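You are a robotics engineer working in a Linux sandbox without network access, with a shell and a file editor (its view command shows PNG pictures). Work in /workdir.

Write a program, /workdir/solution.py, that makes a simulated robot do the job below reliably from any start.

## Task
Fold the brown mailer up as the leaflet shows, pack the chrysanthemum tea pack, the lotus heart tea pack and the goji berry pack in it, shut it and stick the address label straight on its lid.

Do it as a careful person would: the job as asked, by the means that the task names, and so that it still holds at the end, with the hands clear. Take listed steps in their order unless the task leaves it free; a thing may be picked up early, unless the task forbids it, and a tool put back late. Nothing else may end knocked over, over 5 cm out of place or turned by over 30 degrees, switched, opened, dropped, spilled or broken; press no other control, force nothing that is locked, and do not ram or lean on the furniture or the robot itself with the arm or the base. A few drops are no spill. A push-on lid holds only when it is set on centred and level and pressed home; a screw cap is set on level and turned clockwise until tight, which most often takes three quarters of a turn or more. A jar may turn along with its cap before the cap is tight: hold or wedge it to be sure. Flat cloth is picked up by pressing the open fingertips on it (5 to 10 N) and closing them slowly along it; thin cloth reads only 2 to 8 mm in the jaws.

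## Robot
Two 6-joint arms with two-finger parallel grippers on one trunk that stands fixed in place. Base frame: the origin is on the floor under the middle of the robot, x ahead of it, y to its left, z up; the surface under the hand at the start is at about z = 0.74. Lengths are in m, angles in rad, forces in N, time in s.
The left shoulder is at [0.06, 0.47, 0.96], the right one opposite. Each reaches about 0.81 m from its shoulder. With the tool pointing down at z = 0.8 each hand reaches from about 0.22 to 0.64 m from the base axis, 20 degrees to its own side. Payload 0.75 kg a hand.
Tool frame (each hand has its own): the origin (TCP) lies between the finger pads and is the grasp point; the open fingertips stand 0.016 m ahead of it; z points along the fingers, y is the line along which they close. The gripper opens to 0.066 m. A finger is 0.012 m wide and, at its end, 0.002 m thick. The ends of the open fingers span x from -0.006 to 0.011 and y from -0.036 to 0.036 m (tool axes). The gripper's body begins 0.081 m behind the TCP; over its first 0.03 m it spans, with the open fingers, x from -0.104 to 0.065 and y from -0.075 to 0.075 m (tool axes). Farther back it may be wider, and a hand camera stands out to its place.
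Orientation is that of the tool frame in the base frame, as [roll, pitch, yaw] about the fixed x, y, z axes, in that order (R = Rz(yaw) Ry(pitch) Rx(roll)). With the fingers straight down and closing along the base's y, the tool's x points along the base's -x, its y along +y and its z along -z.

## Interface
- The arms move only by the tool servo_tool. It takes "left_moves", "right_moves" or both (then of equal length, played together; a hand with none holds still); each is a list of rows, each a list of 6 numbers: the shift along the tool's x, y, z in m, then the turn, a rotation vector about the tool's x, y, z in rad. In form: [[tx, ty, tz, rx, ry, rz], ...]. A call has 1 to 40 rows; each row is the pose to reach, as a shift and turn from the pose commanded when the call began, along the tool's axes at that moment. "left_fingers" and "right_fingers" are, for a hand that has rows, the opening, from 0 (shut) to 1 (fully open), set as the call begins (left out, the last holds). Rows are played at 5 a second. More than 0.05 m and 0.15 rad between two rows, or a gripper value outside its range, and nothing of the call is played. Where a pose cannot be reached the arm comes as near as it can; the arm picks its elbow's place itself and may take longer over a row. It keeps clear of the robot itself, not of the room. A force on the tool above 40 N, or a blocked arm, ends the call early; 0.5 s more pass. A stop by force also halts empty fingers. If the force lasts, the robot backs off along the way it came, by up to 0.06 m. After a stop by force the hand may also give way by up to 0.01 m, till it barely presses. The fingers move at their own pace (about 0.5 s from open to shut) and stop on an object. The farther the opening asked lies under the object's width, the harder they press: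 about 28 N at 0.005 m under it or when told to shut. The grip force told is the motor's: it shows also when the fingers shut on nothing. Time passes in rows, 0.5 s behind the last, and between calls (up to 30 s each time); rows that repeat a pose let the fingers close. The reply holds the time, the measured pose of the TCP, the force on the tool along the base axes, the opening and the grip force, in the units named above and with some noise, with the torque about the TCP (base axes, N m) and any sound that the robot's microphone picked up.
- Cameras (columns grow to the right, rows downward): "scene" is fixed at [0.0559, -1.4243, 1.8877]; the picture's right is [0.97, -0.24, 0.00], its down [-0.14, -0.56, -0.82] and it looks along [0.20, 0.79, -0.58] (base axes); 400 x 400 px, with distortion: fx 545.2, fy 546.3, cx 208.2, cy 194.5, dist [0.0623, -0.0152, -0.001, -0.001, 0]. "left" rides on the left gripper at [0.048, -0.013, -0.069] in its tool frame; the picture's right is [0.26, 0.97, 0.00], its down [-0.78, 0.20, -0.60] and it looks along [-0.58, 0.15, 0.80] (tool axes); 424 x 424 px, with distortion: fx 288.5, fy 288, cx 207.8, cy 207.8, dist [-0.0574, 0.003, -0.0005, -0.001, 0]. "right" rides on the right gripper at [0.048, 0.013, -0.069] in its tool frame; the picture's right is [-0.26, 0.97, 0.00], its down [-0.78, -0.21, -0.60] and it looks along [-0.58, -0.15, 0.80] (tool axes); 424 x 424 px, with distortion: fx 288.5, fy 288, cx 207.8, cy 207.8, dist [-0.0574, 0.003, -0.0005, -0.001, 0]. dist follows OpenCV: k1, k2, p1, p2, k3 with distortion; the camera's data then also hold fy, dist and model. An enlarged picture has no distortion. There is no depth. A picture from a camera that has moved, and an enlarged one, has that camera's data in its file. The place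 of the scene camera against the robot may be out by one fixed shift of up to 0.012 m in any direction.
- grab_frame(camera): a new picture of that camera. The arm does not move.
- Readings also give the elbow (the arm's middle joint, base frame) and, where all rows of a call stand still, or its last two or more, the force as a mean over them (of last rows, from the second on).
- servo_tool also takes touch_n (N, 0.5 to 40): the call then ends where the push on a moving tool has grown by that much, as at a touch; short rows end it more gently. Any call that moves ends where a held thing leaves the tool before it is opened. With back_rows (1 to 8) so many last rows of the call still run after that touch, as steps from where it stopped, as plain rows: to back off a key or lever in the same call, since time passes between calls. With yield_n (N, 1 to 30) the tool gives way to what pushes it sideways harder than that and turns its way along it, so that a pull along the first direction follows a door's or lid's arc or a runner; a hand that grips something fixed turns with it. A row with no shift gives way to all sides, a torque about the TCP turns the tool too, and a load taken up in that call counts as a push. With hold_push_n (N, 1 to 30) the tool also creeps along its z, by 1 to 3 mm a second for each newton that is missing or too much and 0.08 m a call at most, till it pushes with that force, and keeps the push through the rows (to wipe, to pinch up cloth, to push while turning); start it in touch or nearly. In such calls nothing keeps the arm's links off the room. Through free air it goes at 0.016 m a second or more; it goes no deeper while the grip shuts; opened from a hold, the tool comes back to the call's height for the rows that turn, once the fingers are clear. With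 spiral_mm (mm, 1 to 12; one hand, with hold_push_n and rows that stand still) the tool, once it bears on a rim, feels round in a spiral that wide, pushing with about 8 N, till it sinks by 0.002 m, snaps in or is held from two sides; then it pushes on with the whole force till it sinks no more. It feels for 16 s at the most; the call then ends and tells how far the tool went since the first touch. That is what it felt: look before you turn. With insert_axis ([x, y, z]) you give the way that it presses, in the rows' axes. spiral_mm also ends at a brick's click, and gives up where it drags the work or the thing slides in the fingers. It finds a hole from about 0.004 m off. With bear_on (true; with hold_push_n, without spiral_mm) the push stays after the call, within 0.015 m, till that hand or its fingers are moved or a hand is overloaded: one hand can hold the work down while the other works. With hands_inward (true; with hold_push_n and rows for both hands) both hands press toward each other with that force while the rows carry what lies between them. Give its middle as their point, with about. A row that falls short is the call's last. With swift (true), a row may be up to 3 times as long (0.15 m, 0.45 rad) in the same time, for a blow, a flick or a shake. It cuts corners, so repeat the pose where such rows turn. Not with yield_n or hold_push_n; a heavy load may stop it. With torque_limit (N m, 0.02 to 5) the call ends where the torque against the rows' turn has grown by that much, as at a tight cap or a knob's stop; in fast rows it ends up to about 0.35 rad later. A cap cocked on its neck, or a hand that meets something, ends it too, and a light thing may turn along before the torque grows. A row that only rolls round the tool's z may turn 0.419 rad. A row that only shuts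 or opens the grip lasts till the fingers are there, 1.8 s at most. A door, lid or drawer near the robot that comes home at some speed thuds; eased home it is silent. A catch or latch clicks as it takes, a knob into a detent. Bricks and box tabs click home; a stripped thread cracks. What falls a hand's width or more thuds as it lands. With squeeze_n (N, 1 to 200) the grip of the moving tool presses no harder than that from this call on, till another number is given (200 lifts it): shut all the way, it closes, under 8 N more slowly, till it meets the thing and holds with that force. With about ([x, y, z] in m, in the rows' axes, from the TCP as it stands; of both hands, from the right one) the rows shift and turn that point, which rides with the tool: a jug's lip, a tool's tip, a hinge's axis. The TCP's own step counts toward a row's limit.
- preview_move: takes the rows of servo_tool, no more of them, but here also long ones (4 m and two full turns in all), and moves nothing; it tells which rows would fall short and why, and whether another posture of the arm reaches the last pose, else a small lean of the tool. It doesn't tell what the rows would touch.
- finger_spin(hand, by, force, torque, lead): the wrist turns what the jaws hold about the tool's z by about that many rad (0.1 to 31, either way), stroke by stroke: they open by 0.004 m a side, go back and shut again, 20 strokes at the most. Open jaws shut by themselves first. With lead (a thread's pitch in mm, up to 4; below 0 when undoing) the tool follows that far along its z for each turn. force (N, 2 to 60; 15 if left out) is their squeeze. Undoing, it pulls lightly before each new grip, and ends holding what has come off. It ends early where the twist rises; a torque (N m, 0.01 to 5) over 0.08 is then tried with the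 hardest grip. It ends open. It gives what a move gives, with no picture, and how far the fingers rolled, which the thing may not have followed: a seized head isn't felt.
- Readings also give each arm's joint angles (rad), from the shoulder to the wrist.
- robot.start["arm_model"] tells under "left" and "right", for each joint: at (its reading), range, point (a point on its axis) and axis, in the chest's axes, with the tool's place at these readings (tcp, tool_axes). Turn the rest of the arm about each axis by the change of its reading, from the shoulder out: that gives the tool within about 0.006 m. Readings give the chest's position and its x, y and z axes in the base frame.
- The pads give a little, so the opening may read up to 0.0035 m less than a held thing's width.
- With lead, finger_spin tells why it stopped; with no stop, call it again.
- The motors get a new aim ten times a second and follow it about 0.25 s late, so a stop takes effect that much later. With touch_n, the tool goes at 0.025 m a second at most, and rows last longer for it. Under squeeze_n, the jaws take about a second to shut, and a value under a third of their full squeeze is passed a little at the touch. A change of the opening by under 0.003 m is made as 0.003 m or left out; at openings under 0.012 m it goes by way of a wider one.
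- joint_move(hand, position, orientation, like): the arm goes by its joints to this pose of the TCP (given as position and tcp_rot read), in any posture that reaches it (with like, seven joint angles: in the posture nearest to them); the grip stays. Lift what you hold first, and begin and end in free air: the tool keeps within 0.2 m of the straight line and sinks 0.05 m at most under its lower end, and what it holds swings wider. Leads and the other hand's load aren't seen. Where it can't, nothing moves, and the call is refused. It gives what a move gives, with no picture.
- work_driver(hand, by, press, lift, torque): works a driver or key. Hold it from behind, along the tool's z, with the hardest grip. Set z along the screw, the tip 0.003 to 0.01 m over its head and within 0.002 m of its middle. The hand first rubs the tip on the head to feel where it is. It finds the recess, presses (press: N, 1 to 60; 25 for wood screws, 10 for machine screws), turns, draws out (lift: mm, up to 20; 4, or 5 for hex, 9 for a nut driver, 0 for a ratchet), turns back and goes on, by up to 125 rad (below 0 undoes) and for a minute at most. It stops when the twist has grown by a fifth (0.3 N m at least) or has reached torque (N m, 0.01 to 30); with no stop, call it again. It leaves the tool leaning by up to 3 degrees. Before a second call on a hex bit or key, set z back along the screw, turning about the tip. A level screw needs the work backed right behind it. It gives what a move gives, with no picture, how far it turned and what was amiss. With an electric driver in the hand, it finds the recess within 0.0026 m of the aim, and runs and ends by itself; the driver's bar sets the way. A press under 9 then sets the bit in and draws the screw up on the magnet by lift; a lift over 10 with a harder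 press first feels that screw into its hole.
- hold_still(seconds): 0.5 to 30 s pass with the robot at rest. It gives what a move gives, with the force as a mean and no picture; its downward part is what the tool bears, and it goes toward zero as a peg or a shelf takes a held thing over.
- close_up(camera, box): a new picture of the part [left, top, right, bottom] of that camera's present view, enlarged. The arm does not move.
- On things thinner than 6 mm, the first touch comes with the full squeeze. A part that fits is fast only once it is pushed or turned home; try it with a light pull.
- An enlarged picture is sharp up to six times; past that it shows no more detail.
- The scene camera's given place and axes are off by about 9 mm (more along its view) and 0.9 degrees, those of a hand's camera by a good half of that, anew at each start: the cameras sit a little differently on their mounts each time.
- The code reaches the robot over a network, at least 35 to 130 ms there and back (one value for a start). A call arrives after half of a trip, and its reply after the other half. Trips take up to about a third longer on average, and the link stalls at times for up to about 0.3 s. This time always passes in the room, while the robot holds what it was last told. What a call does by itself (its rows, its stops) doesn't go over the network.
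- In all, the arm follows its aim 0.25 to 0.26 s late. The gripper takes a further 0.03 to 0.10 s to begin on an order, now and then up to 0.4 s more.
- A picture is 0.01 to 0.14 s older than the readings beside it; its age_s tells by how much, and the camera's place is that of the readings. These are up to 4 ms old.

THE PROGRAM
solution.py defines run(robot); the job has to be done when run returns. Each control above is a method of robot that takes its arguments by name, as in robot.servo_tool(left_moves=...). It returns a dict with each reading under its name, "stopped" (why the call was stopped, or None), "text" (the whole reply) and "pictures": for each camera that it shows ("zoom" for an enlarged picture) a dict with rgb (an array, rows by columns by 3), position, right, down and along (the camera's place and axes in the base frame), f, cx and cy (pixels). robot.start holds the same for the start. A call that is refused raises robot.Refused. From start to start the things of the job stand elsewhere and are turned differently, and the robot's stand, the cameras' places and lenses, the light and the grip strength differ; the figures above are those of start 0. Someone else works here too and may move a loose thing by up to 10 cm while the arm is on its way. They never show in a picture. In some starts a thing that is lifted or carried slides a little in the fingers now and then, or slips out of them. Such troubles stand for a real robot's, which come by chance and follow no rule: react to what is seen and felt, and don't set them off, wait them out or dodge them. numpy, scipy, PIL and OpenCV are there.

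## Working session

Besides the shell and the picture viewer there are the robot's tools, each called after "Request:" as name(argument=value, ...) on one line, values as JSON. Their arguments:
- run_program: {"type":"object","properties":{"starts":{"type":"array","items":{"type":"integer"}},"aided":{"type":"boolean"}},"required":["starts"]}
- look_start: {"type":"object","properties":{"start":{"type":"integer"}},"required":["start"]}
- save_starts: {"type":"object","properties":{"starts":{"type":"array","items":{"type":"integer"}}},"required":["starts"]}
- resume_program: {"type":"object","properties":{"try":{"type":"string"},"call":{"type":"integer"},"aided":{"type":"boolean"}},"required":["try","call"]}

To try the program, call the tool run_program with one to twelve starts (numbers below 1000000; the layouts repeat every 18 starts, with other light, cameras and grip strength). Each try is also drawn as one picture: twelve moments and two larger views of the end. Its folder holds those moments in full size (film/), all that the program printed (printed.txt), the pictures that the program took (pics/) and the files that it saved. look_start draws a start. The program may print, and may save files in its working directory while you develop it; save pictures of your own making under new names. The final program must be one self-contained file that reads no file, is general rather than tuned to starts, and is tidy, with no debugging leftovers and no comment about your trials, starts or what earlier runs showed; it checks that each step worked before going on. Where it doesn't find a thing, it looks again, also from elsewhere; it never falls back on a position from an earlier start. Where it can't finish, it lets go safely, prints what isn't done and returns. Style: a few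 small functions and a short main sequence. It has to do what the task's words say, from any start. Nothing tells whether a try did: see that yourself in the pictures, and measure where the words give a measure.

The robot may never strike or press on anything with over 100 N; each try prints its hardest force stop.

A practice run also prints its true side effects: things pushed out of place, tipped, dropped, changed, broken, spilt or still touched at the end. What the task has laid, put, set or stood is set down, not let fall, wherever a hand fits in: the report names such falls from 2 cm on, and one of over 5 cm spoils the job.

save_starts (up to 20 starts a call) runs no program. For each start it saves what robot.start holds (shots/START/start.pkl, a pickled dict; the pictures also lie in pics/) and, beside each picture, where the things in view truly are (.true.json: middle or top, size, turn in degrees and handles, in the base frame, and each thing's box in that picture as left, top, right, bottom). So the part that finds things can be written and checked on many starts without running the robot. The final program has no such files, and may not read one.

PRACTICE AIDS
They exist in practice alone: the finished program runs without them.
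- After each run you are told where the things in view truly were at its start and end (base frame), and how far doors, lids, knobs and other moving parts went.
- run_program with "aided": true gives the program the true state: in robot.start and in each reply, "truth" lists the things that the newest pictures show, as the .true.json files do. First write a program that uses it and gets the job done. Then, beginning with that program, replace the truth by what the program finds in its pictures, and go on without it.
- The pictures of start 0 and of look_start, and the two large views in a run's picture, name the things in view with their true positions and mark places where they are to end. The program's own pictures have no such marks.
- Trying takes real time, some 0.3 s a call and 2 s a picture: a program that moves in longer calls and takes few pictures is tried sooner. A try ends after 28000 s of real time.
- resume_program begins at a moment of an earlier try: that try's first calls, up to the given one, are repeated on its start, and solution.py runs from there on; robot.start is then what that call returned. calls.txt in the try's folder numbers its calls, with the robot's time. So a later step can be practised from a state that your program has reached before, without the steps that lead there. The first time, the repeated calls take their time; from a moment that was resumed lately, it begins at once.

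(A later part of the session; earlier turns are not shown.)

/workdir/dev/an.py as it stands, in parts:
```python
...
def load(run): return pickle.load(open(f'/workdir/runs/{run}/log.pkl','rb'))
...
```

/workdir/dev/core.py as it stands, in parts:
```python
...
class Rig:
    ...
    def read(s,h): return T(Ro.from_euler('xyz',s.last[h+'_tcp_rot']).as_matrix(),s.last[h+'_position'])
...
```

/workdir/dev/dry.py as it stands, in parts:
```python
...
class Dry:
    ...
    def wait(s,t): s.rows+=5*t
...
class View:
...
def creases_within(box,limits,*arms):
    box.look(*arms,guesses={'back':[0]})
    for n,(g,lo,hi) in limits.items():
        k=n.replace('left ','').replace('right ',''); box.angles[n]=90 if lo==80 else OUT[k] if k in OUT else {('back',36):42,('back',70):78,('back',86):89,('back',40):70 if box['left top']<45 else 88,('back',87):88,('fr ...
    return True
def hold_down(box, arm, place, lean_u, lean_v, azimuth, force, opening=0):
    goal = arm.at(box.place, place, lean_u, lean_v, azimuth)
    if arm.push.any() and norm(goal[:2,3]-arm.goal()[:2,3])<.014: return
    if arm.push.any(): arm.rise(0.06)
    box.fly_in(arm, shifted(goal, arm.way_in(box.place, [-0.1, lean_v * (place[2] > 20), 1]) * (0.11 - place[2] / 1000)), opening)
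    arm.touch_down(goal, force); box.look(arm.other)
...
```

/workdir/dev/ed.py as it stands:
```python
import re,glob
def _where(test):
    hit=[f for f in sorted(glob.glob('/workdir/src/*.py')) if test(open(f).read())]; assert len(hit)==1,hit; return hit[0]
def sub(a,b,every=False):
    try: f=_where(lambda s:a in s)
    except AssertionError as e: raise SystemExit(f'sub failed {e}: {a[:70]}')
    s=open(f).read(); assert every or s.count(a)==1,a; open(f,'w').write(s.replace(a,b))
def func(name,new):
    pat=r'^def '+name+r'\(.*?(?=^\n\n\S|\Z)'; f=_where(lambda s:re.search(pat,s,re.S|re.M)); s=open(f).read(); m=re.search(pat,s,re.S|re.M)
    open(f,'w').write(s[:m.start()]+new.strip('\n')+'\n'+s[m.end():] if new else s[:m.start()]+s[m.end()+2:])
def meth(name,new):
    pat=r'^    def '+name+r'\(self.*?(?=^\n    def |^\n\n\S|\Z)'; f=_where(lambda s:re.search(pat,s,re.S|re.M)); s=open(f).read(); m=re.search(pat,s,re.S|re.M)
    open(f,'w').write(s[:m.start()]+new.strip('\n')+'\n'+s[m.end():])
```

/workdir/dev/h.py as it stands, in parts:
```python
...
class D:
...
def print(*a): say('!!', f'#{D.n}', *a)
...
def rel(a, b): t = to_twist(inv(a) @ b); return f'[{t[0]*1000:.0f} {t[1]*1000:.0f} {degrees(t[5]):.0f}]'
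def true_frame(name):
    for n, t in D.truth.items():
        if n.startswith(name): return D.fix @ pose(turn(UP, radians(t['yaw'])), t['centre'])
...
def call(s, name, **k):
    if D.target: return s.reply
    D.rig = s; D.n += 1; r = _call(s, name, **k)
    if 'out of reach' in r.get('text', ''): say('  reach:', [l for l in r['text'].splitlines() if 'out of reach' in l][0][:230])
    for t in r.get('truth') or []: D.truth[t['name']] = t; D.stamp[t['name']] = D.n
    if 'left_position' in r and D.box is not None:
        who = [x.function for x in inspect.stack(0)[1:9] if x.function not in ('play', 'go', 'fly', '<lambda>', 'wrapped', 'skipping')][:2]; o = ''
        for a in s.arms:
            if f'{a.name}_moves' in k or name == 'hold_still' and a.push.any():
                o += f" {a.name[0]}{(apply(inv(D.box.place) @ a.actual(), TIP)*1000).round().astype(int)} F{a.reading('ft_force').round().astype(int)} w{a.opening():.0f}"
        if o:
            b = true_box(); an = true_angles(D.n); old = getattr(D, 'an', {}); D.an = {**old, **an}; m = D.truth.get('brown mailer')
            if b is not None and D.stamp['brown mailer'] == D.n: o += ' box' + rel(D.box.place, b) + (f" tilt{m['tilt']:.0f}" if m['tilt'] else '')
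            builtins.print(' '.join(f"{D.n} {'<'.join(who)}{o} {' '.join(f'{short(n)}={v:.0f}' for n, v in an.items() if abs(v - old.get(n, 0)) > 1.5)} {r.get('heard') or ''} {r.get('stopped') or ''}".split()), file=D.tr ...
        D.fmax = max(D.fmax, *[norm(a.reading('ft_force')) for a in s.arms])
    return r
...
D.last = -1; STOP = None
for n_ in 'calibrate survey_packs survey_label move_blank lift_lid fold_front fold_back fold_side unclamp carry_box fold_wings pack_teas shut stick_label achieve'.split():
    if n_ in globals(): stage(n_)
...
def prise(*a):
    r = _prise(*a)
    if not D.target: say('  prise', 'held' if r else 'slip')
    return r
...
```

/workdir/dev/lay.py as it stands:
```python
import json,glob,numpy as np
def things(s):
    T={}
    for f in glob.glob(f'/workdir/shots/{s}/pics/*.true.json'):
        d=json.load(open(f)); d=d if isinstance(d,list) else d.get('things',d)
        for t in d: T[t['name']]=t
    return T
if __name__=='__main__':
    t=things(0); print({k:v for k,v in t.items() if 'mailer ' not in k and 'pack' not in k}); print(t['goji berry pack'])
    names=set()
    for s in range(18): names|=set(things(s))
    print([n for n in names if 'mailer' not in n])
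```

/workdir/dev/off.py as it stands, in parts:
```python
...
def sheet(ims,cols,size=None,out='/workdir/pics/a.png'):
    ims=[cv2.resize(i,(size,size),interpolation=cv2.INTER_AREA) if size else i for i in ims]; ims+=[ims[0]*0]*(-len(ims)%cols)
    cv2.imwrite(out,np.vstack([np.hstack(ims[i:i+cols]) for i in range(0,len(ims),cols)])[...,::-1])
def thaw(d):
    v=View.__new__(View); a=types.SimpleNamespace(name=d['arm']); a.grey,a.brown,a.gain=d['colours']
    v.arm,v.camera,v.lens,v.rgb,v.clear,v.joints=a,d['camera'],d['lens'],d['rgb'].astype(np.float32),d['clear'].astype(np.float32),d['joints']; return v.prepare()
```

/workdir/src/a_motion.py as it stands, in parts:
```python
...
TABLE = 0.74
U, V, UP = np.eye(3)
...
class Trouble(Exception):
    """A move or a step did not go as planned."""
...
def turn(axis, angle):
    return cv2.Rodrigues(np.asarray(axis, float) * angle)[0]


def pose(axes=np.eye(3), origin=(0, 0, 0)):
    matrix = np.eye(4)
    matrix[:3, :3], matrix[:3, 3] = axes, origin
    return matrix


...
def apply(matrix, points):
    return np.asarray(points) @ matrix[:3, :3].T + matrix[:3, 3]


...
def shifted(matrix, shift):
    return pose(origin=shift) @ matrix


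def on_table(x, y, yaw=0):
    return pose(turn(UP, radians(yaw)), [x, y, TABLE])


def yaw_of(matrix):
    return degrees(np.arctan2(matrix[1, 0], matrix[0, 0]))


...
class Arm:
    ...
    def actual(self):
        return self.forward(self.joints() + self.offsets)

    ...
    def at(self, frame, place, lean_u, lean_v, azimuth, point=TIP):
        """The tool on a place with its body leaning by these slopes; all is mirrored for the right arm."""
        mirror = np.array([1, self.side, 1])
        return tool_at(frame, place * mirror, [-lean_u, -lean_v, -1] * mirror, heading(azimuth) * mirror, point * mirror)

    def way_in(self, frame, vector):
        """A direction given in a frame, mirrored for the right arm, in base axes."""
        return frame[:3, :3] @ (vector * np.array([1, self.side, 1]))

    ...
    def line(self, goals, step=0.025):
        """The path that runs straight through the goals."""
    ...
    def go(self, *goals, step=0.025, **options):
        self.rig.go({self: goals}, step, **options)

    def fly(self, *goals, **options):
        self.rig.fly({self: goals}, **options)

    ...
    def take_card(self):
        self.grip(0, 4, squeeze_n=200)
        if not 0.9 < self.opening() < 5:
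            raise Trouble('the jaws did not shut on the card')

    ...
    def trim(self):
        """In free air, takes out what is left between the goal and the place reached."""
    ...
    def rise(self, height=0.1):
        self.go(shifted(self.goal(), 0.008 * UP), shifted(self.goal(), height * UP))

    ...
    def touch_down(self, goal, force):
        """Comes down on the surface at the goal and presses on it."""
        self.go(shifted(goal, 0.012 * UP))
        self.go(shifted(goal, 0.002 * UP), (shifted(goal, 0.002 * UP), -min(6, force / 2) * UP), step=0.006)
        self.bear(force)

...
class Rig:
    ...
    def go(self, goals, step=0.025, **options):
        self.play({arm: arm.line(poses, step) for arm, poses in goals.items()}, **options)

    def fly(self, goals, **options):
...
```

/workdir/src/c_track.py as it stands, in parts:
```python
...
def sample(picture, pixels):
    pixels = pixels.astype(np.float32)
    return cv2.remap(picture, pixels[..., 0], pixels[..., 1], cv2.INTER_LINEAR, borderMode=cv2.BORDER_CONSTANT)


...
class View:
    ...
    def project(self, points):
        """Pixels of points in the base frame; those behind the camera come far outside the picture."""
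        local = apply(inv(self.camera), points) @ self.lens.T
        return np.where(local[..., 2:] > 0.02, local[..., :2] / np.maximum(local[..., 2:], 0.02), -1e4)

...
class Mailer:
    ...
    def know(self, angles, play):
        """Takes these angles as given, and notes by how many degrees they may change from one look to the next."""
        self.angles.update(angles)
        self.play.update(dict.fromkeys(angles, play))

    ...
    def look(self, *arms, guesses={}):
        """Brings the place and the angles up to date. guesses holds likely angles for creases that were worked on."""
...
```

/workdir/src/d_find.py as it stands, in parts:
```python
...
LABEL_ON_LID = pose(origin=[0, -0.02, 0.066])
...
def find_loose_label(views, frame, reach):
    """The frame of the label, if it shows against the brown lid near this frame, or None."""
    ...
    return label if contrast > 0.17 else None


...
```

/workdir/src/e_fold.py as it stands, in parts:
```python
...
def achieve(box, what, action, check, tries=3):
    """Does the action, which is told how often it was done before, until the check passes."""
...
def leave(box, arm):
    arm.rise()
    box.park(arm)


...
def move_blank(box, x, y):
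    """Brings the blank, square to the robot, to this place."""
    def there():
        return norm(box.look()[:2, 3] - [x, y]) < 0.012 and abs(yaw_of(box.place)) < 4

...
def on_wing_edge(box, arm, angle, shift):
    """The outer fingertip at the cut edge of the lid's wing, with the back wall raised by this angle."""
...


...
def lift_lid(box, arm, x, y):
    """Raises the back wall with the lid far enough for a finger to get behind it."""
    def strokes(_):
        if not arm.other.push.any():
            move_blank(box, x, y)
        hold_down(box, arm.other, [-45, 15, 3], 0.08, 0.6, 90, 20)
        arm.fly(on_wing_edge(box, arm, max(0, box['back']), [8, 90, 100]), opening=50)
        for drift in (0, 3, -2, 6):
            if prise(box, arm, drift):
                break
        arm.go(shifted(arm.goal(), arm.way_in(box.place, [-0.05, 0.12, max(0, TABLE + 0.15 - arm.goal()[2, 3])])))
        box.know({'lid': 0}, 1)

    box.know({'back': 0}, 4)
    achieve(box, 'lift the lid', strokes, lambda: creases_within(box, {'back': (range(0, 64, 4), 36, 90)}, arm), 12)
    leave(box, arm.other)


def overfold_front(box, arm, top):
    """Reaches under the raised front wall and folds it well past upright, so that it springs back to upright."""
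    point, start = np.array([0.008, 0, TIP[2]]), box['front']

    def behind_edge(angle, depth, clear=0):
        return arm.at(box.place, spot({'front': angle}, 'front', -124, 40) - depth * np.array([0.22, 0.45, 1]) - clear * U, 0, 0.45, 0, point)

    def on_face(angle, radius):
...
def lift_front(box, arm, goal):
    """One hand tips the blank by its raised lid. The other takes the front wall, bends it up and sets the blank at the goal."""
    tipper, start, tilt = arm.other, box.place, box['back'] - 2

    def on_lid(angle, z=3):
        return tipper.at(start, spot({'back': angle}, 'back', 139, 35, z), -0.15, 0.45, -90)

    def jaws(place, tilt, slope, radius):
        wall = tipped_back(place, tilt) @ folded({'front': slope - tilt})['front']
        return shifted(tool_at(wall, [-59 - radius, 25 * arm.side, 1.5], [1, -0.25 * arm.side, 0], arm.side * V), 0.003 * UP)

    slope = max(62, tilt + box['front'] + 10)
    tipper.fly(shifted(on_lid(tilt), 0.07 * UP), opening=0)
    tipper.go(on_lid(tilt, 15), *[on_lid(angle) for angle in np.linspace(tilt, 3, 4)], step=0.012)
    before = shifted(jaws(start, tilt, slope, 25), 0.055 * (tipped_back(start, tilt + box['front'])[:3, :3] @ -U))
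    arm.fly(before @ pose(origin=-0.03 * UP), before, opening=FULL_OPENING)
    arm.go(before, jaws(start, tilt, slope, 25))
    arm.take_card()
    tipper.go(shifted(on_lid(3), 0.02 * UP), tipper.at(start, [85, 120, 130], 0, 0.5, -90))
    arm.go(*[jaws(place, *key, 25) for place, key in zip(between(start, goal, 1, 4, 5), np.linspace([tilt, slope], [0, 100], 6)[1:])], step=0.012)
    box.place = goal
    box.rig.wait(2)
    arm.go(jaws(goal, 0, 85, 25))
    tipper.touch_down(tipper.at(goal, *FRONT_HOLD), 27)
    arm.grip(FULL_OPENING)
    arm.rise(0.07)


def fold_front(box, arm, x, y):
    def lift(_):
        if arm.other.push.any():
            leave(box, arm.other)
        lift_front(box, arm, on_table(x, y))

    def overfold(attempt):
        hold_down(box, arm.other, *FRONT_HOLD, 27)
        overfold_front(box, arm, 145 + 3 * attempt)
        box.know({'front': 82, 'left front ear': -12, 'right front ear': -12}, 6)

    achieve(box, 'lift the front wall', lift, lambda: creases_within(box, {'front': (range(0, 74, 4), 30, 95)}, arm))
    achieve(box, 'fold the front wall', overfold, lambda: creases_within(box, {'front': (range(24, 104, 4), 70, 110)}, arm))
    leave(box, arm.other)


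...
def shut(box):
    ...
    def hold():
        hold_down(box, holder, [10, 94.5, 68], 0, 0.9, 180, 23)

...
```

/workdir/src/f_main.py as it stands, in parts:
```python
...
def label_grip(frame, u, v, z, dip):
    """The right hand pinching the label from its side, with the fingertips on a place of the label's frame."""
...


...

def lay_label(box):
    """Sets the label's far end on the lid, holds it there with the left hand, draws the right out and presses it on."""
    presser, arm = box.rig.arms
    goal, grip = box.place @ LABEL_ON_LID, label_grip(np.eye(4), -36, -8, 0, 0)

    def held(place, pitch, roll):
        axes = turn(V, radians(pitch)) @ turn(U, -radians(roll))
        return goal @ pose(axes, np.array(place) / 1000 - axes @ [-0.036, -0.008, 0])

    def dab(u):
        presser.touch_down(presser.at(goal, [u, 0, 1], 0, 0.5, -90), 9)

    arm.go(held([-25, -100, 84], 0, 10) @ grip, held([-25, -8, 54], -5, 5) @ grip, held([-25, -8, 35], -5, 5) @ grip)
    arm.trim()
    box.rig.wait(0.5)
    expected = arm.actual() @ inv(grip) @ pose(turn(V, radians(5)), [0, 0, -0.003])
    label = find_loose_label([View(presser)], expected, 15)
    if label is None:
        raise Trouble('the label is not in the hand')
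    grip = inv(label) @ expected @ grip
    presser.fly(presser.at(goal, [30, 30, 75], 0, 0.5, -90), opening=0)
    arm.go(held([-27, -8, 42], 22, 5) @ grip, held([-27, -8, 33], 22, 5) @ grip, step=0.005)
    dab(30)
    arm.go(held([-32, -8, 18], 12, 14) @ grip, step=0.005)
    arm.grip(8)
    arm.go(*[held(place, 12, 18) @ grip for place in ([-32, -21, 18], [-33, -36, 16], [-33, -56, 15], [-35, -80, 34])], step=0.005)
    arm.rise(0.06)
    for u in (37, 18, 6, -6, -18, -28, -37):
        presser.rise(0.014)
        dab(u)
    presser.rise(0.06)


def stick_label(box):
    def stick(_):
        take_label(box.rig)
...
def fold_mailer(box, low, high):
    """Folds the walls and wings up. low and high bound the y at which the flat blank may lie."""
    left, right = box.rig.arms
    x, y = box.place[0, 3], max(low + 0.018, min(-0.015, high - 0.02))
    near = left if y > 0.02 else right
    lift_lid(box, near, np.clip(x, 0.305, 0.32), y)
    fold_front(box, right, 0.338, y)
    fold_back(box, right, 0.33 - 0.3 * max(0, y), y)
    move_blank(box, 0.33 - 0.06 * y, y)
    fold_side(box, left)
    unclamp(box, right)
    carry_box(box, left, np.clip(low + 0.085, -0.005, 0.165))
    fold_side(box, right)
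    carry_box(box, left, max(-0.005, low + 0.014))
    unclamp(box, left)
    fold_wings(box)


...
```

View /workdir/pics/a.png

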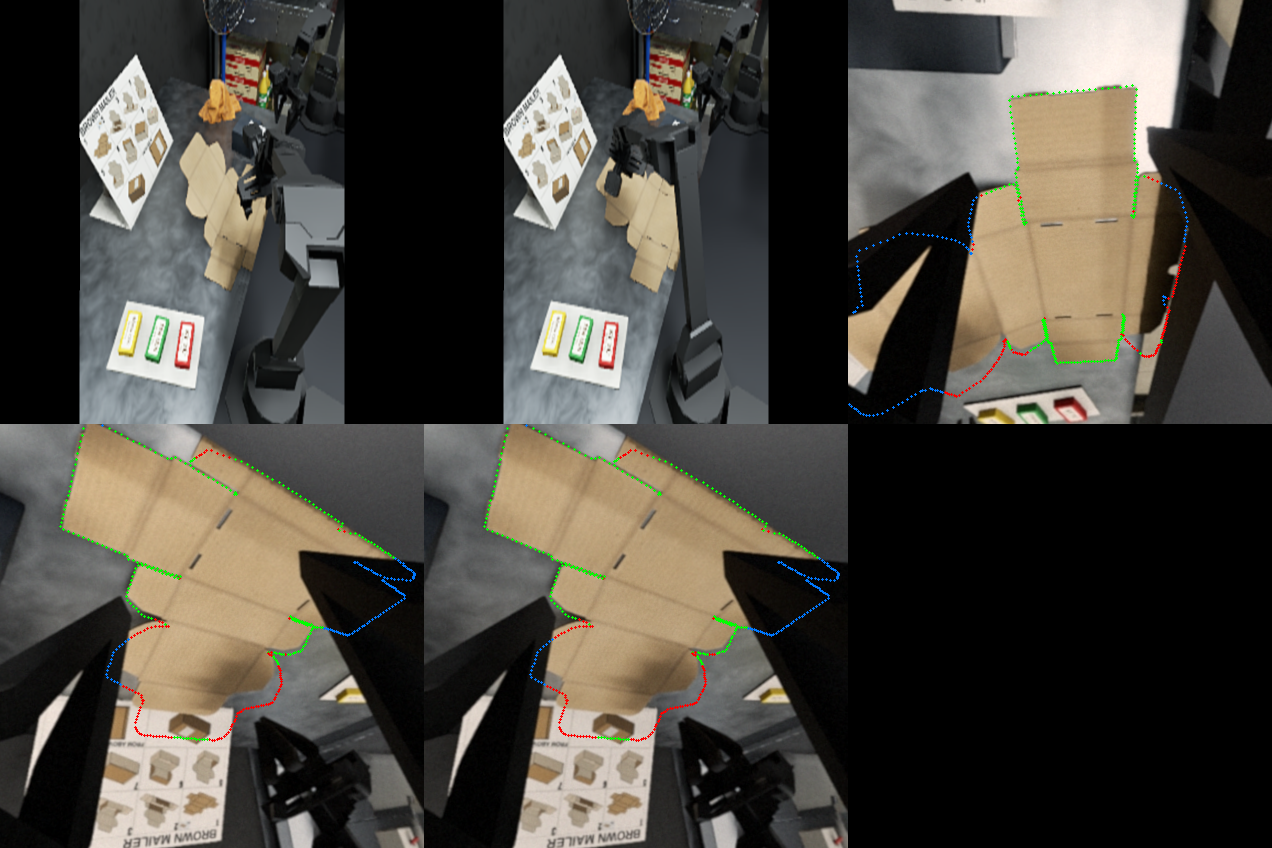

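```bash
cd /workdir && grep -h "label" runs/072_start2/log.txt runs/072_start14/log.txt runs/071_start0/log.txt | cut -c1-150; ls runs/072_start2/label_* runs/072_start14/label_*; awk '/take_label/{f=1} f' runs/072_start2/trace.txt | cut -c1-110 | head -40; grep -ho " q[0-9.-]* " runs/070*/log.txt runs/072*/log.txt | sort | uniq -c | head -14 | tr '\n' ' '
```

```text
survey_label @34 t39
  label [-4 -2 -1]
stick_label @537 t911
.stick the label on @537 t911
  label [-4 -2 -1]
  #555 label c0.85 seen [-5 12 2] true [-0 6 2]z97
  #590 label c0.48 seen [8 -10 7] true [8 -12 7]z66
survey_label @34 t40
  label [2 -1 -0]
stick_label @569 t951
.stick the label on @569 t951
  label [2 -1 -1]
  #587 label c0.79 seen [1 6 1] true [1 6 -1]z102
  #620 label c0.37 seen [-2 -2 -1] true [-1 -1 -3]z66
resume 070_start0/mark_0559.pkl ('stick_label', 1)
stick_label @559 t960
.stick the label on @559 t960
  label [-1 -2 -0]
  #577 label c0.91 seen [1 -1 1] true [0 1 1]z101
  #599 label c0.36 seen [5 1 -0] true [3 1 1]z66
runs/072_start14/label_0587.pkl
runs/072_start14/label_0620.pkl
runs/072_start2/label_0555.pkl
runs/072_start2/label_0590.pkl
547 take_label<stick r[ -30 -411 184] F[ 4 -1 0] w42 box[0 1 -0]
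548 take_label<stick r[ -30 -411 105] F[0 0 3] w42 box[0 1 -0]
549 take_label<stick r[ -25 -396 78] F[-7 0 5] w42 box[0 1 -0]
550 trim<take_label r[ -25 -395 78] F[-6 0 3] w42 box[0 1 -0]
551 grip<take_label r[ -22 -394 77] F[-2 0 2] w0 box[0 1 -0]
552 take_label<stick r[ -7 -398 154] F[ 0 1 -6] w0 box[0 1 -0]
553 lay_label<stick r[-24 -29 99] F[-2 -2 3] w0 box[0 1 -0]
556 lay_label<stick l[ 30 10 141] F[-5 6 0] w0 box[0 1 -0]
557 lay_label<stick r[-22 -39 95] F[-3 -1 4] w0 box[0 1 -0]
558 touch_down<dab l[ 30 -19 80] F[-4 6 1] w0 box[0 1 -0]
559 touch_down<dab l[ 29 -21 68] F[0 0 8] w0 box[0 1 -0]
560 lay_label<stick r[-27 -40 84] F[ 0 -3 -1] w0 box[0 1 -0]
561 grip<lay_label r[-28 -39 85] F[ 1 -1 -2] w8 box[0 1 -0]
562 lay_label<stick r[ -29 -110 100] F[ 3 2 -5] w8 box[0 1 -0]
563 rise<lay_label r[ -29 -111 158] F[ 2 1 -4] w8 box[0 1 -0]
564 rise<lay_label l[ 30 -21 82] F[ 1 -1 -3] w0 box[0 1 -0]
565 touch_down<dab l[ 37 -20 77] F[-4 6 0] w0 box[0 1 -0]
566 touch_down<dab l[ 38 -20 69] F[ 1 -2 11] w0 box[0 1 -0]
567 rise<lay_label l[ 36 -18 81] F[-2 0 -3] w0 box[0 1 -0]
568 touch_down<dab l[ 17 -19 78] F[ 3 -7 -3] w0 box[0 1 -0]
569 touch_down<dab l[ 17 -18 68] F[-2 4 7] w0 box[0 1 -0]
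570 rise<lay_label l[ 18 -20 81] F[-1 0 -4] w0 box[0 1 -0]
571 touch_down<dab l[ 6 -19 78] F[ 4 -7 -2] w0 box[0 1 -0]
572 touch_down<dab l[ 5 -20 67] F[0 2 6] w0 box[0 1 -0]
573 rise<lay_label l[ 4 -19 82] F[ 0 1 -3] w0 box[0 1 -0]
574 touch_down<dab l[ -7 -19 78] F[ 5 -6 -2] w0 box[0 1 -0]
575 touch_down<dab l[ -8 -18 67] F[-1 2 7] w0 box[0 1 -0]
576 rise<lay_label l[ -8 -19 81] F[ 0 1 -4] w0 box[0 1 -0]
577 touch_down<dab l[-18 -19 77] F[ 3 -6 -2] w0 box[0 1 -0]
578 touch_down<dab l[-20 -19 66] F[ 1 1 11] w0 box[0 1 -0]
579 rise<lay_label l[-20 -21 82] F[ 0 0 -3] w0 box[0 1 -0]
580 touch_down<dab l[-28 -20 78] F[ 3 -6 -2] w0 box[0 1 -0]
581 touch_down<dab l[-30 -20 65] F[-1 2 10] w0 box[1 0 -0]
582 rise<lay_label l[-31 -19 82] F[ 0 0 -3] w0 box[1 0 -0]
583 touch_down<dab l[-37 -18 78] F[ 3 -6 -2] w0 box[1 0 -0]
584 touch_down<dab l[-39 -17 65] F[0 0 5] w0 box[1 0 -0]
585 bear<touch_down l[-39 -17 65] F[ 1 1 13] w0 box[1 0 -0]
586 bear<touch_down l[-39 -17 65] F[1 2 9] w0 box[1 0 -0]
587 rise<lay_label l[-38 -20 126] F[-1 0 -3] w0 box[1 0 -0]
588 park<stuck l[-106 167 199] F[ 3 -4 -1] w66 r[ -97 -173 196] F[ 0 1 -4] w66 box[1 0 -0]
      1  q-0.07        2  q-0.09        1  q-0.15        1  q-0.20        1  q0.07        2  q0.09        1  q0.18        6  q0.19        3  q0.20        3  q0.21        7  q0.22        6  q0.23       10  q0.24       17  q0.25  
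```

```bash
cd /workdir && python3 - <<'P'
exec(open('dev/off.py').read())
ims=[]
for d in ('072_start2','072_start14'):
  for p in sorted(glob.glob(f'runs/{d}/label_*.pkl')):
    L=pickle.load(open(p,'rb')); t=L['truth']['address label']; print(p,{k:v for k,v in t.items() if k in('centre','yaw','tilt','size')}, (L['frame'][:3,3]*1000).round(), (apply(L['fix'],t['centre'])*1000).round())
    for v in L['views'][:2]:
        v=thaw(v); im=v.rgb.astype(np.uint8).copy()
        c=np.array([[-42.5,-30,0],[42.5,-30,0],[42.5,30,0],[-42.5,30,0]])/1000
        cv2.polylines(im,[np.int32(v.project(apply(L['result'][0],c)))],True,(0,255,0),1)
        ims.append(im)
sheet(ims,3,424)
P
```

```text
runs/072_start2/label_0555.pkl {'centre': [0.344, -0.029, 0.837], 'size': [0.06, 0.085, 0.0], 'yaw': -92.0, 'tilt': 12} [340. -35. 838.] [340. -30. 837.]
runs/072_start2/label_0590.pkl {'centre': [0.34, -0.045, 0.806], 'size': [0.06, 0.085, 0.0], 'yaw': -86.0, 'tilt': 2} [329. -34. 806.] [336. -46. 806.]
runs/072_start14/label_0587.pkl {'centre': [0.334, -0.025, 0.842], 'size': [0.06, 0.085, 0.0], 'yaw': -95.0, 'tilt': 11} [330. -28. 840.] [331. -22. 842.]
runs/072_start14/label_0620.pkl {'centre': [0.32, -0.03, 0.806], 'size': [0.06, 0.085, 0.0], 'yaw': -96.0, 'tilt': 2} [318. -26. 806.] [317. -27. 806.]
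```

View /workdir/pics/a.png

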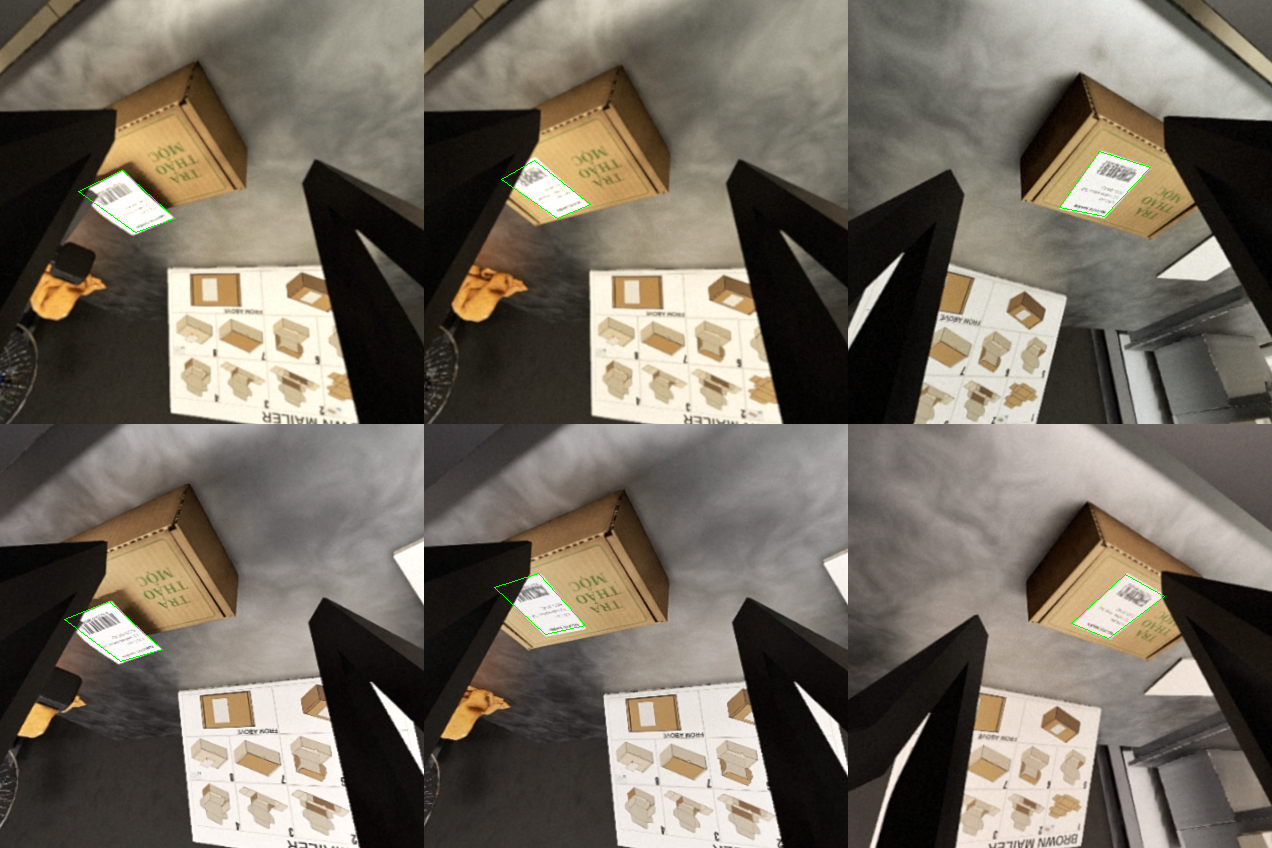

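```bash
cd /workdir && cat > /tmp/e.py <<'P'
from ed import *
sub("hold_down(box, holder, [10, 94.5, 68], 0, 0.9, 180, 23)", "hold_down(box, holder, [10, 91.5, 71], 0, 0.85, -90, 23)")
func('lift_lid', '''def lift_lid(box, y):
    """Raises the back wall with the lid far enough for a finger to get behind it."""
    arm, x = box.rig.left if y > 0.02 else box.rig.right, np.clip(box.place[0, 3], 0.305, 0.32)

    def strokes(_):
        if not arm.other.push.any():
            move_blank(box, x, y)
        hold_down(box, arm.other, [-45, 15, 3], 0.08, 0.6, 90, 20)
        arm.fly(on_wing_edge(box, arm, max(0, box['back']), [8, 90, 100]), opening=50)
        for drift in (0, 3, -2, 6):
            if prise(box, arm, drift):
                break
        arm.go(shifted(arm.goal(), arm.way_in(box.place, [-0.05, 0.12, max(0, TABLE + 0.15 - arm.goal()[2, 3])])))
        box.know({'lid': 0}, 1)

    box.know({'back': box['back']}, 4)
    achieve(box, 'lift the lid', strokes, lambda: creases_within(box, {'back': (range(0, 64, 4), 36, 90)}, arm), 12)
    leave(box, arm.other)
''')
sub("""    arm.take_card()
    tipper.go(shifted(on_lid(3)""", """    arm.take_card()
    box.know({'front': 60}, 8)
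    tipper.go(shifted(on_lid(3)""")
sub("""            leave(box, arm.other)
        lift_front(box, arm, on_table(x, y))
""", """            leave(box, arm.other)
        if box['back'] < 36:
            lift_lid(box, y)
        if box.place[0, 3] < 0.312:  # nearer, the front edge would catch under the robot's platform
            move_blank(box, 0.33, y)
        lift_front(box, arm, on_table(x, y))

    def lifted():
        return creases_within(box, {'front': (np.arange(0, box['front'] + 14, 4), 30, 95), 'back': (range(18, 50, 8), 0, 90)}, arm)
""")
sub("""lift, lambda: creases_within(box, {'front': (range(0, 74, 4), 30, 95)}, arm))""", "lift, lifted)")
sub("""    x, y = box.place[0, 3], max(low + 0.018, min(-0.015, high - 0.02))
    near = left if y > 0.02 else right
    lift_lid(box, near, np.clip(x, 0.305, 0.32), y)
""", """    y = max(low + 0.018, min(-0.015, high - 0.02))
    lift_lid(box, y)
""")
func('lay_label', '''def lay_label(box):
    """Sets the label's far end on the lid, holds it there with the left hand, draws the right out and presses it on."""
    presser, arm = box.rig.arms
    goal, grip = box.place @ LABEL_ON_LID, label_grip(np.eye(4), -36, -8, 0, 0)

    def held(place, pitch, roll):
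        axes = turn(V, radians(pitch)) @ turn(U, -radians(roll))
        return goal @ pose(axes, np.array(place) / 1000 - axes @ [-0.036, -0.008, 0])

    def dab(u):
        presser.touch_down(presser.at(goal, [u, 0, 1], 0, 0.5, -90), 9)

    presser.fly(presser.at(goal, [25, 0, 115], 0.25, 0.1, 180))
    arm.go(held([-25, -100, 84], 0, 10) @ grip, held([-30, -8, 64], 0, 5) @ grip)
    for place, pitch in (([-30, -8, 48], 0), ([-29, -8, 46], 14)):
        arm.go(held(place, pitch, 5) @ grip)
        arm.trim()
        box.rig.wait(0.5)
        expected = arm.actual() @ inv(grip) @ pose(turn(V, radians(5)), [0, 0, -0.003])
        label = find_loose_label([View(presser)], expected, 15)
        if label is None:
            raise Trouble('the label is not in the hand')
        grip = inv(label) @ expected @ grip
    presser.fly(presser.at(goal, [30, 30, 75], 0, 0.5, -90), opening=0)
    arm.go(held([-28, -8, 42], 22, 5) @ grip, held([-28, -8, 33], 22, 5) @ grip, step=0.005)
    dab(30)
    arm.go(held([-32, -8, 18], 12, 14) @ grip, step=0.005)
    arm.grip(8)
    arm.go(*[held(place, 12, 18) @ grip for place in ([-32, -21, 18], [-33, -36, 16], [-33, -56, 15], [-35, -80, 34])], step=0.005)
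    arm.rise(0.06)
    for u in (37, 18, 6, -6, -18, -28, -37):
        presser.rise(0.014)
        dab(u)
    presser.rise(0.06)
''')
P
PYTHONPATH=$PYTHONPATH:dev python3 /tmp/e.py; python3 - <<'P'
s=open('/workdir/dev/h.py').read()
s=s.replace("""            builtins.print(' '.join(f"{D.n}""","""            t = D.truth.get('address label')
            if t and b is not None and D.stamp['address label'] == D.n and 'label' in str(D.path[-1:]) and t['centre'][2] > 0.8:
                o += ' lab' + rel(b @ LABEL_ON_LID, true_frame('address') @ pose(turn(UP, np.pi / 2))) + f"z{t['centre'][2] * 1000 - 740:.0f}t{t['tilt']}"
            builtins.print(' '.join(f"{D.n}""")
open('/workdir/dev/h.py','w').write(s)
P
sed -n 1,60p dev/dry.py
```

```text
"""dry run: perfect arms, nominal outcomes; reports reach and clearance per step and layout"""
exec(open('/workdir/dev/off.py').read())
from lay import things
import inspect,collections
from scipy.spatial import ConvexHull
def layout(n):
    t=things(n); m=t['brown mailer']; l=t.get('address label',{'centre':[.33,-.235,0],'yaw':-95})
    P={k:shifted(on_table(*t[j]['centre'][:2],t[j]['yaw']),[0,0,.025]) for k in PACKS for j in t if j.startswith(k)}
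    return on_table(*m['centre'][:2],m['yaw']+90),P,shifted(on_table(*l['centre'][:2],l['yaw']+90),[0,0,.075])
def surf(Vx,step=.012):
    out=[Vx]
    for a,b,c in Vx[ConvexHull(Vx).simplices]:
        n=int(max(norm(a-b),norm(a-c),norm(b-c))/step)+1; i,j=np.mgrid[:n+1,:n+1]; k=i+j<=n; out.append(a+np.outer(i[k]/n,b-a)+np.outer(j[k]/n,c-a))
    return np.unique(np.vstack(out).round(4),axis=0)
bx=lambda *r:np.array(list(itertools.product(*r)))/1000
_P={}
def body(side,w):
    w=round(w/6)*3
    if (side,w) not in _P:
        P=[np.vstack([bx([-2,8],[s*w,s*(w+2)],[15.5]),bx([-27,22],[s*(w+7),s*(w+33)],[-55]),bx([-27,22],[s*(w+7),s*(w+35)],[-81])]) for s in (1,-1)]+[bx([-28,25],[-75,75],[-111,-81]),bx([-40,35],[-38,38],[-165,-111]),bx([-30,30],[-30,30],[-215,-165]),bx([-104,-28],[-24,24],[-135,-85]),bx([42,66],[-side*15-12,-side*15+12],[-95,-66])]
        _P[side,w]=np.vstack([surf(p) for p in P]),[np.unique(ConvexHull(p).equations.round(5),axis=0) for p in P]
    return _P[side,w]
def boxd(F,W,c,h): return (abs(apply(inv(F),W)-np.array(c)/1000)-np.array(h)/1000).max(1).min()*1000
def feed(L,W): return min(boxd(L,W,[44.5,0,-37.5],[55,60,37.5]),boxd(L,W,[-14,0,-9],[4.5,42,3]))
GRID={n:np.c_[np.argwhere(PANEL_MAP[::4,::4]==i)[:,::-1]*4-320,np.full((PANEL_MAP[::4,::4]==i).sum(),1.5)]/1000 for i,n in enumerate(NAMES)}
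OWN=[n for n in NAMES for _ in GRID[n]]
SKIP={'go','fly','play','grip','rise','bear','touch_down','crease','trim','call','note','<lambda>','<dictcomp>','<listcomp>','action','achieve','fly_in'}
class Dry:
    def __init__(s,n): s.B,s.packs,s.label=layout(n); s.worst={}; s.clicks=0; s.box=None; s.w={'left':66,'right':66}; s.reply={}; s.rows=0
    go,fly=Rig.go,Rig.fly
    def call(s,*a,**k): pass
    def wait(s,t): s.rows+=5*t
    def note(s,what,d,lim):
        if d<lim:
            f=[x.function+(':%d'%x.lineno)*('BOX' in what and 0) for x in inspect.stack(0)[1:14] if x.function not in SKIP|{'look','creases_within','hold'}]; k=(f[0]+('<'+f[1] if f[0] in('park','hold_down','views','look','leave') else ''),what); s.worst[k]=min(s.worst.get(k,99),round(d))
    def play(s,paths,opening=None,**k):
        flying=inspect.stack(0)[1].function=='fly'; s.clicks=2
        if flying and s.box: Fm=folded(s.box.angles); C=np.vstack([apply(s.box.place@Fm[n],GRID[n]) for n in NAMES])
        for i in range(max(map(len,paths.values()))):
            s.rows+=1
            for a,p in paths.items():
                q,a.push=p[min(i,len(p)-1)]
                if not flying: s.note(a.name[0]+'.jump',(0.45-abs(q-a.aim).max())*100,0)
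                a.aim=q
                if opening is not None: s.w[a.name]=min(66,opening)
            for a in paths:
                M,el,wr=a.chain(a.aim); h=a.name[0]+'.'; W=apply(M,body(a.side,s.w[a.name])[0]); far=norm(W-apply(M,TIP),axis=1)>.045
                s.note(h+'reach',(0.604-norm(wr-a.shoulder))*1000,12); j=np.minimum(a.aim-JOINT_RANGE[0],JOINT_RANGE[1]-a.aim).argmin(); s.note(h+'joint%d'%j+'+-'[int(a.aim[j]<0)],a.room(a.aim)*100,7 if j<5 else 2)
                s.note(h+'platform',(np.maximum(W[:,0]-.16,W[:,2]-.833)+.015*(body(a.side,s.w[a.name])[0][:,0]<-.041)).min()*1000-12,3); s.note(h+'table',W[far,2].min()*1000-740,8)
                s.note(h+'feeder',feed(s.label,W),8); s.note(h+'label',boxd(s.label,W[far],[0,0,0],[43,30,1]),8)
                s.note(h+'packs',min(boxd(P,W[far],[0,0,-8],[45,23,9]) for P in s.packs.values()),8)
                s.note(h+'easel',(s.B[0,3]+.32+(W[:,2]-.74)*.3-W[:,0])[abs(W[:,1])<.22].min(initial=1)*1000,8)
                o=a.other; Wo=apply(inv(o.goal()),W); Wo=Wo[norm(Wo-[0,0,-.1],axis=1)<.2]
                if len(Wo): s.note('hands',min((Wo@E[:,:3].T+E[:,3]).max(1).min() for E in body(o.side,s.w[o.name])[1])*1000,15)
                if flying and s.box:
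                    Q=apply(inv(M),C); Q=Q[norm(Q-[0,0,-.1],axis=1)<.16]
                    if len(Q):
                        d=np.array([(Q@E[:,:3].T+E[:,3]).max(1) for E in body(a.side,s.w[a.name])[1]]); k_,j=np.unravel_index(d.argmin(),d.shape)
                        s.note(h+'BOX '+'f+ f- rail body wrist D405 cam'.split()[k_]+' '+OWN[norm(C-apply(M,Q[j]),axis=1).argmin()]+' %.1f'%(round(4*i/len(paths[a]))/4),d.min()*1000,8)
def _settle(s): s.aim=np.array([.6,.13,1.5,0,1.5,.6]); s.push=NO_PUSH; s.settled=True; s.way=np.zeros(6)
```

```bash
cd /workdir && sed -n 61,120p dev/dry.py | cut -c1-260; python3 - <<'P'
import sys; sys.path.append('/workdir/dev')
from lay import things
for n in range(18):
    t=things(n); m=t['brown mailer']; e=[(k,v['centre'],v.get('size'),v.get('yaw')) for k,v in t.items() if 'leaf' in k or 'easel' in k or 'stand' in k or 'card' in k]
    print(n,m['centre'][:2],m['yaw']+90,e, t.get('address label',{}).get('centre'))
P
```

```text
Arm.settle=_settle; Arm.joints=lambda s:s.aim; Arm.trim=lambda s:0; Arm.learn=lambda s,g:0; Arm.crease=lambda s,*a:0; Arm.bear=lambda s,f:0; Arm.opening=lambda s:44; Arm.miss=lambda s:np.zeros(3); Arm.take_card=lambda s:s.grip(0)
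_ck=Arm.checked
def _checked(s,q):
    s.rig.note(s.name[0]+'.rollclip',(3.0-abs(q[5]))*100,-5)
    try: return _ck(s,q)
    except Trouble: return q
Arm.checked=_checked
class View:
    def __init__(s,arm): pass
    def prepare(s): return s
OUT={'lift_lid':{'back':LID if 'LID' in dir() else 44,'lid':2},'front ear':86,'back ear':84,'outer':42,'inner':10,'wing':91,'tuck':55}
def creases_within(box,limits,*arms):
    box.look(*arms,guesses={'back':[0]})
    for n,(g,lo,hi) in limits.items():
        k=n.replace('left ','').replace('right ',''); box.angles[n]=90 if lo==80 else OUT[k] if k in OUT else {('back',36):42,('back',70):78,('back',86):89,('back',40):70 if box['left top']<45 else 88,('back',87):88,('front',30):55,('front',70):82,('lid',86):9
    return True
def hold_down(box, arm, place, lean_u, lean_v, azimuth, force, opening=0):
    goal = arm.at(box.place, place, lean_u, lean_v, azimuth)
    if arm.push.any() and norm(goal[:2,3]-arm.goal()[:2,3])<.014: return
    if arm.push.any(): arm.rise(0.06)
    box.fly_in(arm, shifted(goal, arm.way_in(box.place, [-0.1, lean_v * (place[2] > 20), 1]) * (0.11 - place[2] / 1000)), opening)
    arm.touch_down(goal, force); box.look(arm.other)
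def _fit(s,views,places,guesses):
    if len(guesses)==3: s.angles.update(dict(zip(guesses,(90,92,87))))
    return 1,s.place,s.angles
Mailer.fit=_fit
_slide=slide
def dry(n):
    global find_pack,find_label,search
    g=Dry(n); g.arms=g.left,g.right=Arm(g,'left',1),Arm(g,'right',-1); g.left.other,g.right.other=g.right,g.left
    find_pack=lambda v,name,f,r:g.packs[name] if r>100 and r!=110 else f; find_label=lambda *a:g.label; search=lambda v,l,p,f,*a:(f,1)
    box=g.box=Mailer(g,g.B); box.park(); g.worst={}
    def ach(box,what,action,check,tries=3):
        try: action(0)
        except Trouble as e: g.worst[what,str(e)]=-99
        check()
    globals()['achieve']=ach
    packs=survey_packs(g,PACKS); lane=free_lane(packs,survey_label(g)); fold_mailer(box,*lane); pack_teas(box,packs); shut(box); stick_label(box)
    return n,lane,box.place[:2,3],g.worst,g.rows
if __name__=='__main__':
    from multiprocessing import Pool
    R=Pool(2).map(dry,[int(a) for a in sys.argv[1:]] or range(18)); S=collections.defaultdict(dict)
    print(' '.join(f'{n}:[{l[0]*1000:.0f},{l[1]*1000:.0f}]{p[1]*1000:.0f}' for n,l,p,_,_ in R),'rows',R[0][4])
    for n,_,_,W,_ in R:
        for k,d in W.items(): S[k][n]=d
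    for k,v in S.items(): print(k[0],k[1],f'ALL {min(v.values())}..{max(v.values())}' if len(v)>=len(R)-1>2 else ' '.join(f'{n}:{d}' for n,d in sorted(v.items(),key=lambda x:x[1])[:6])+(f' +{len(v)-6}' if len(v)>6 else ''))
0 [0.306, -0.049] 14.0 [] [0.323, -0.41, 0.815]
1 [0.359, 0.017] -30.0 [] [0.42, -0.42, 0.815]
2 [0.311, -0.026] -16.0 [] [0.331, -0.409, 0.815]
3 [0.328, -0.001] -4.0 [] [0.382, -0.39, 0.815]
4 [0.327, 0.01] 25.0 [] [0.311, -0.344, 0.815]
5 [0.277, -0.013] 0.0 [] [0.308, -0.415, 0.815]
6 [0.312, 0.101] -6.0 [] [0.339, -0.233, 0.815]
7 [0.302, 0.036] 22.0 [] [0.371, -0.346, 0.815]
8 [0.319, 0.044] 19.0 [] [0.387, -0.363, 0.815]
9 [0.331, 0.136] -29.0 [] [0.327, -0.232, 0.815]
10 [0.288, 0.102] -11.0 [] None
11 [0.354, -0.093] 27.0 [] [0.374, -0.466, 0.815]
12 [0.289, 0.011] 14.0 [] [0.339, -0.479, 0.815]
13 [0.325, -0.067] -10.0 [] [0.309, -0.412, 0.815]
14 [0.298, -0.014] -12.0 [] [0.322, -0.411, 0.815]
15 [0.275, 0.037] 24.0 [] [0.347, -0.357, 0.815]
16 [0.361, -0.053] 13.0 [] [0.403, -0.399, 0.815]
17 [0.364, 0.033] -7.0 [] [0.414, -0.374, 0.815]
```

```bash
cd /workdir && ls shots | head -30 | tr '\n' ' '; python3 - <<'P'
exec(open('dev/off.py').read())
ims=[]
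for n in (5,15,10,12,14,7,0,2,6,8):
    S=pickle.load(open(f'shots/{n}/start.pkl','rb')); p=S['pictures']['right']
    xs=np.arange(.75,.45,-.0012); ys=np.arange(.15,-.15,-.0012); X,Y=np.meshgrid(xs,ys,indexing='ij'); P=np.dstack([X,Y,0*X+.74])-np.array(p['position'])
    z=P@np.array(p['along']); uv=np.dstack([P@np.array(p['right'])/z*p['f']+p['cx'],P@np.array(p['down'])/z*p['f']+p['cy']])
    im=sample(p['rgb'],uv)[:250,:250].copy()
    for x in (.55,.6,.65,.7): cv2.line(im,(0,int((.75-x)/.0012)),(250,int((.75-x)/.0012)),(255,0,0) if x==.6 else (0,0,255),1)
    cv2.putText(im,str(n),(5,20),0,.7,(0,160,0),2); ims.append(im)
sheet(ims,5)
P
```

```text
0 1 10 11 12 13 14 15 16 17 2 3 4 5 6 7 8 9 
```

View /workdir/pics/a.png

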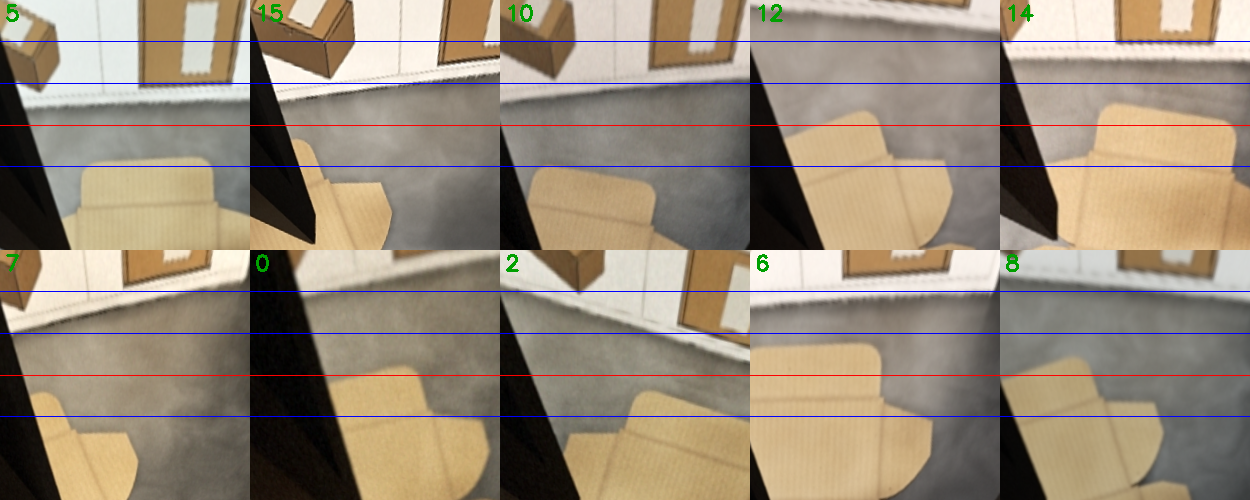

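```bash
cd /workdir && cat > /tmp/e.py <<'P'
from ed import *
sub("""        if box.place[0, 3] < 0.312:  # nearer, the front edge would catch under the robot's platform
            move_blank(box, 0.33, y)
""", "")
sub("""    arm, x = box.rig.left if y > 0.02 else box.rig.right, np.clip(box.place[0, 3], 0.305, 0.32)
""", """    arm = box.rig.left if y > 0.02 else box.rig.right
""")
sub("""            move_blank(box, x, y)
        hold_down(box, arm.other, [-45""", """            move_blank(box, 0.317, y)
        hold_down(box, arm.other, [-45""")
sub("return norm(box.look()[:2, 3] - [x, y]) < 0.012 and abs(yaw_of(box.place)) < 4", "return (abs(box.look()[:2, 3] - [x, y]) < [0.007, 0.012]).all() and abs(yaw_of(box.place)) < 4")
P
PYTHONPATH=$PYTHONPATH:dev python3 /tmp/e.py; grep -h "^cal" runs/070*/log.txt runs/072*/log.txt | cut -c1-40 | tr '\n' ' '; sed -i 's/s.B\[0,3\]+.32+/s.B[0,3]+.35+/' dev/dry.py; time python3 dev/dry.py 0 5 6 9 10 11 15 17 2>&1 | grep -i "label\|shut\|hold\|tuck\|lid\|prise\|stroke\|Error\|line\|rows" | cut -c1-200
```

```text
cal [-1 -0 -0] at [305.2 -49.3] 14 [ 21  cal [1 2 -0] at [360.7  18.7] -30 [ 37   cal [11 1 0] at [299.3 100.9] -11 [ 16   cal [4 3 1] at [292.   14.4] 15 [  0   4 cal [-1 -3 -0] at [362.5  30.3] -7 [ 2   cal [-3 0 0] at [328.3 137.9] -29 [ 10   cal [11 1 0] at [299.2 100.5] -11 [ 17   cal [-3 -4 -0] at [321.1 -70.1] -10 [ 21 cal [-3 2 -0] at [295.3 -11. ] -12 [ -5  cal [-3 -2 1] at [307.1 -27.2] -15 [-18  cal [7 5 1] at [335.2   4. ] -3 [ -8   5 cal [-2 3 1] at [316.1  46.1] 20 [ -5  - 0:[-112,0]-20 5:[-121,40]-15 6:[64,148]78 9:[99,138]113 10:[63,108]77 11:[-168,-43]-5 15:[-14,65]-0 17:[-76,142]9 rows 3045.0
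park<ach l.BOX f- tuck 0.0 ALL 5..6
take_label r.feeder ALL 4..4
lay_label l.reach 11:-1 0:0 5:0 15:1 17:2
take_label r.platform 5:0
fold_wing r.label 6:8 10:8
hold_down<fold r.reach 9:11
lay_label r.feeder 10:2
prise r.reach 15:3
real	0m36.882s
user	1m2.884s
sys	0m0.281s
```

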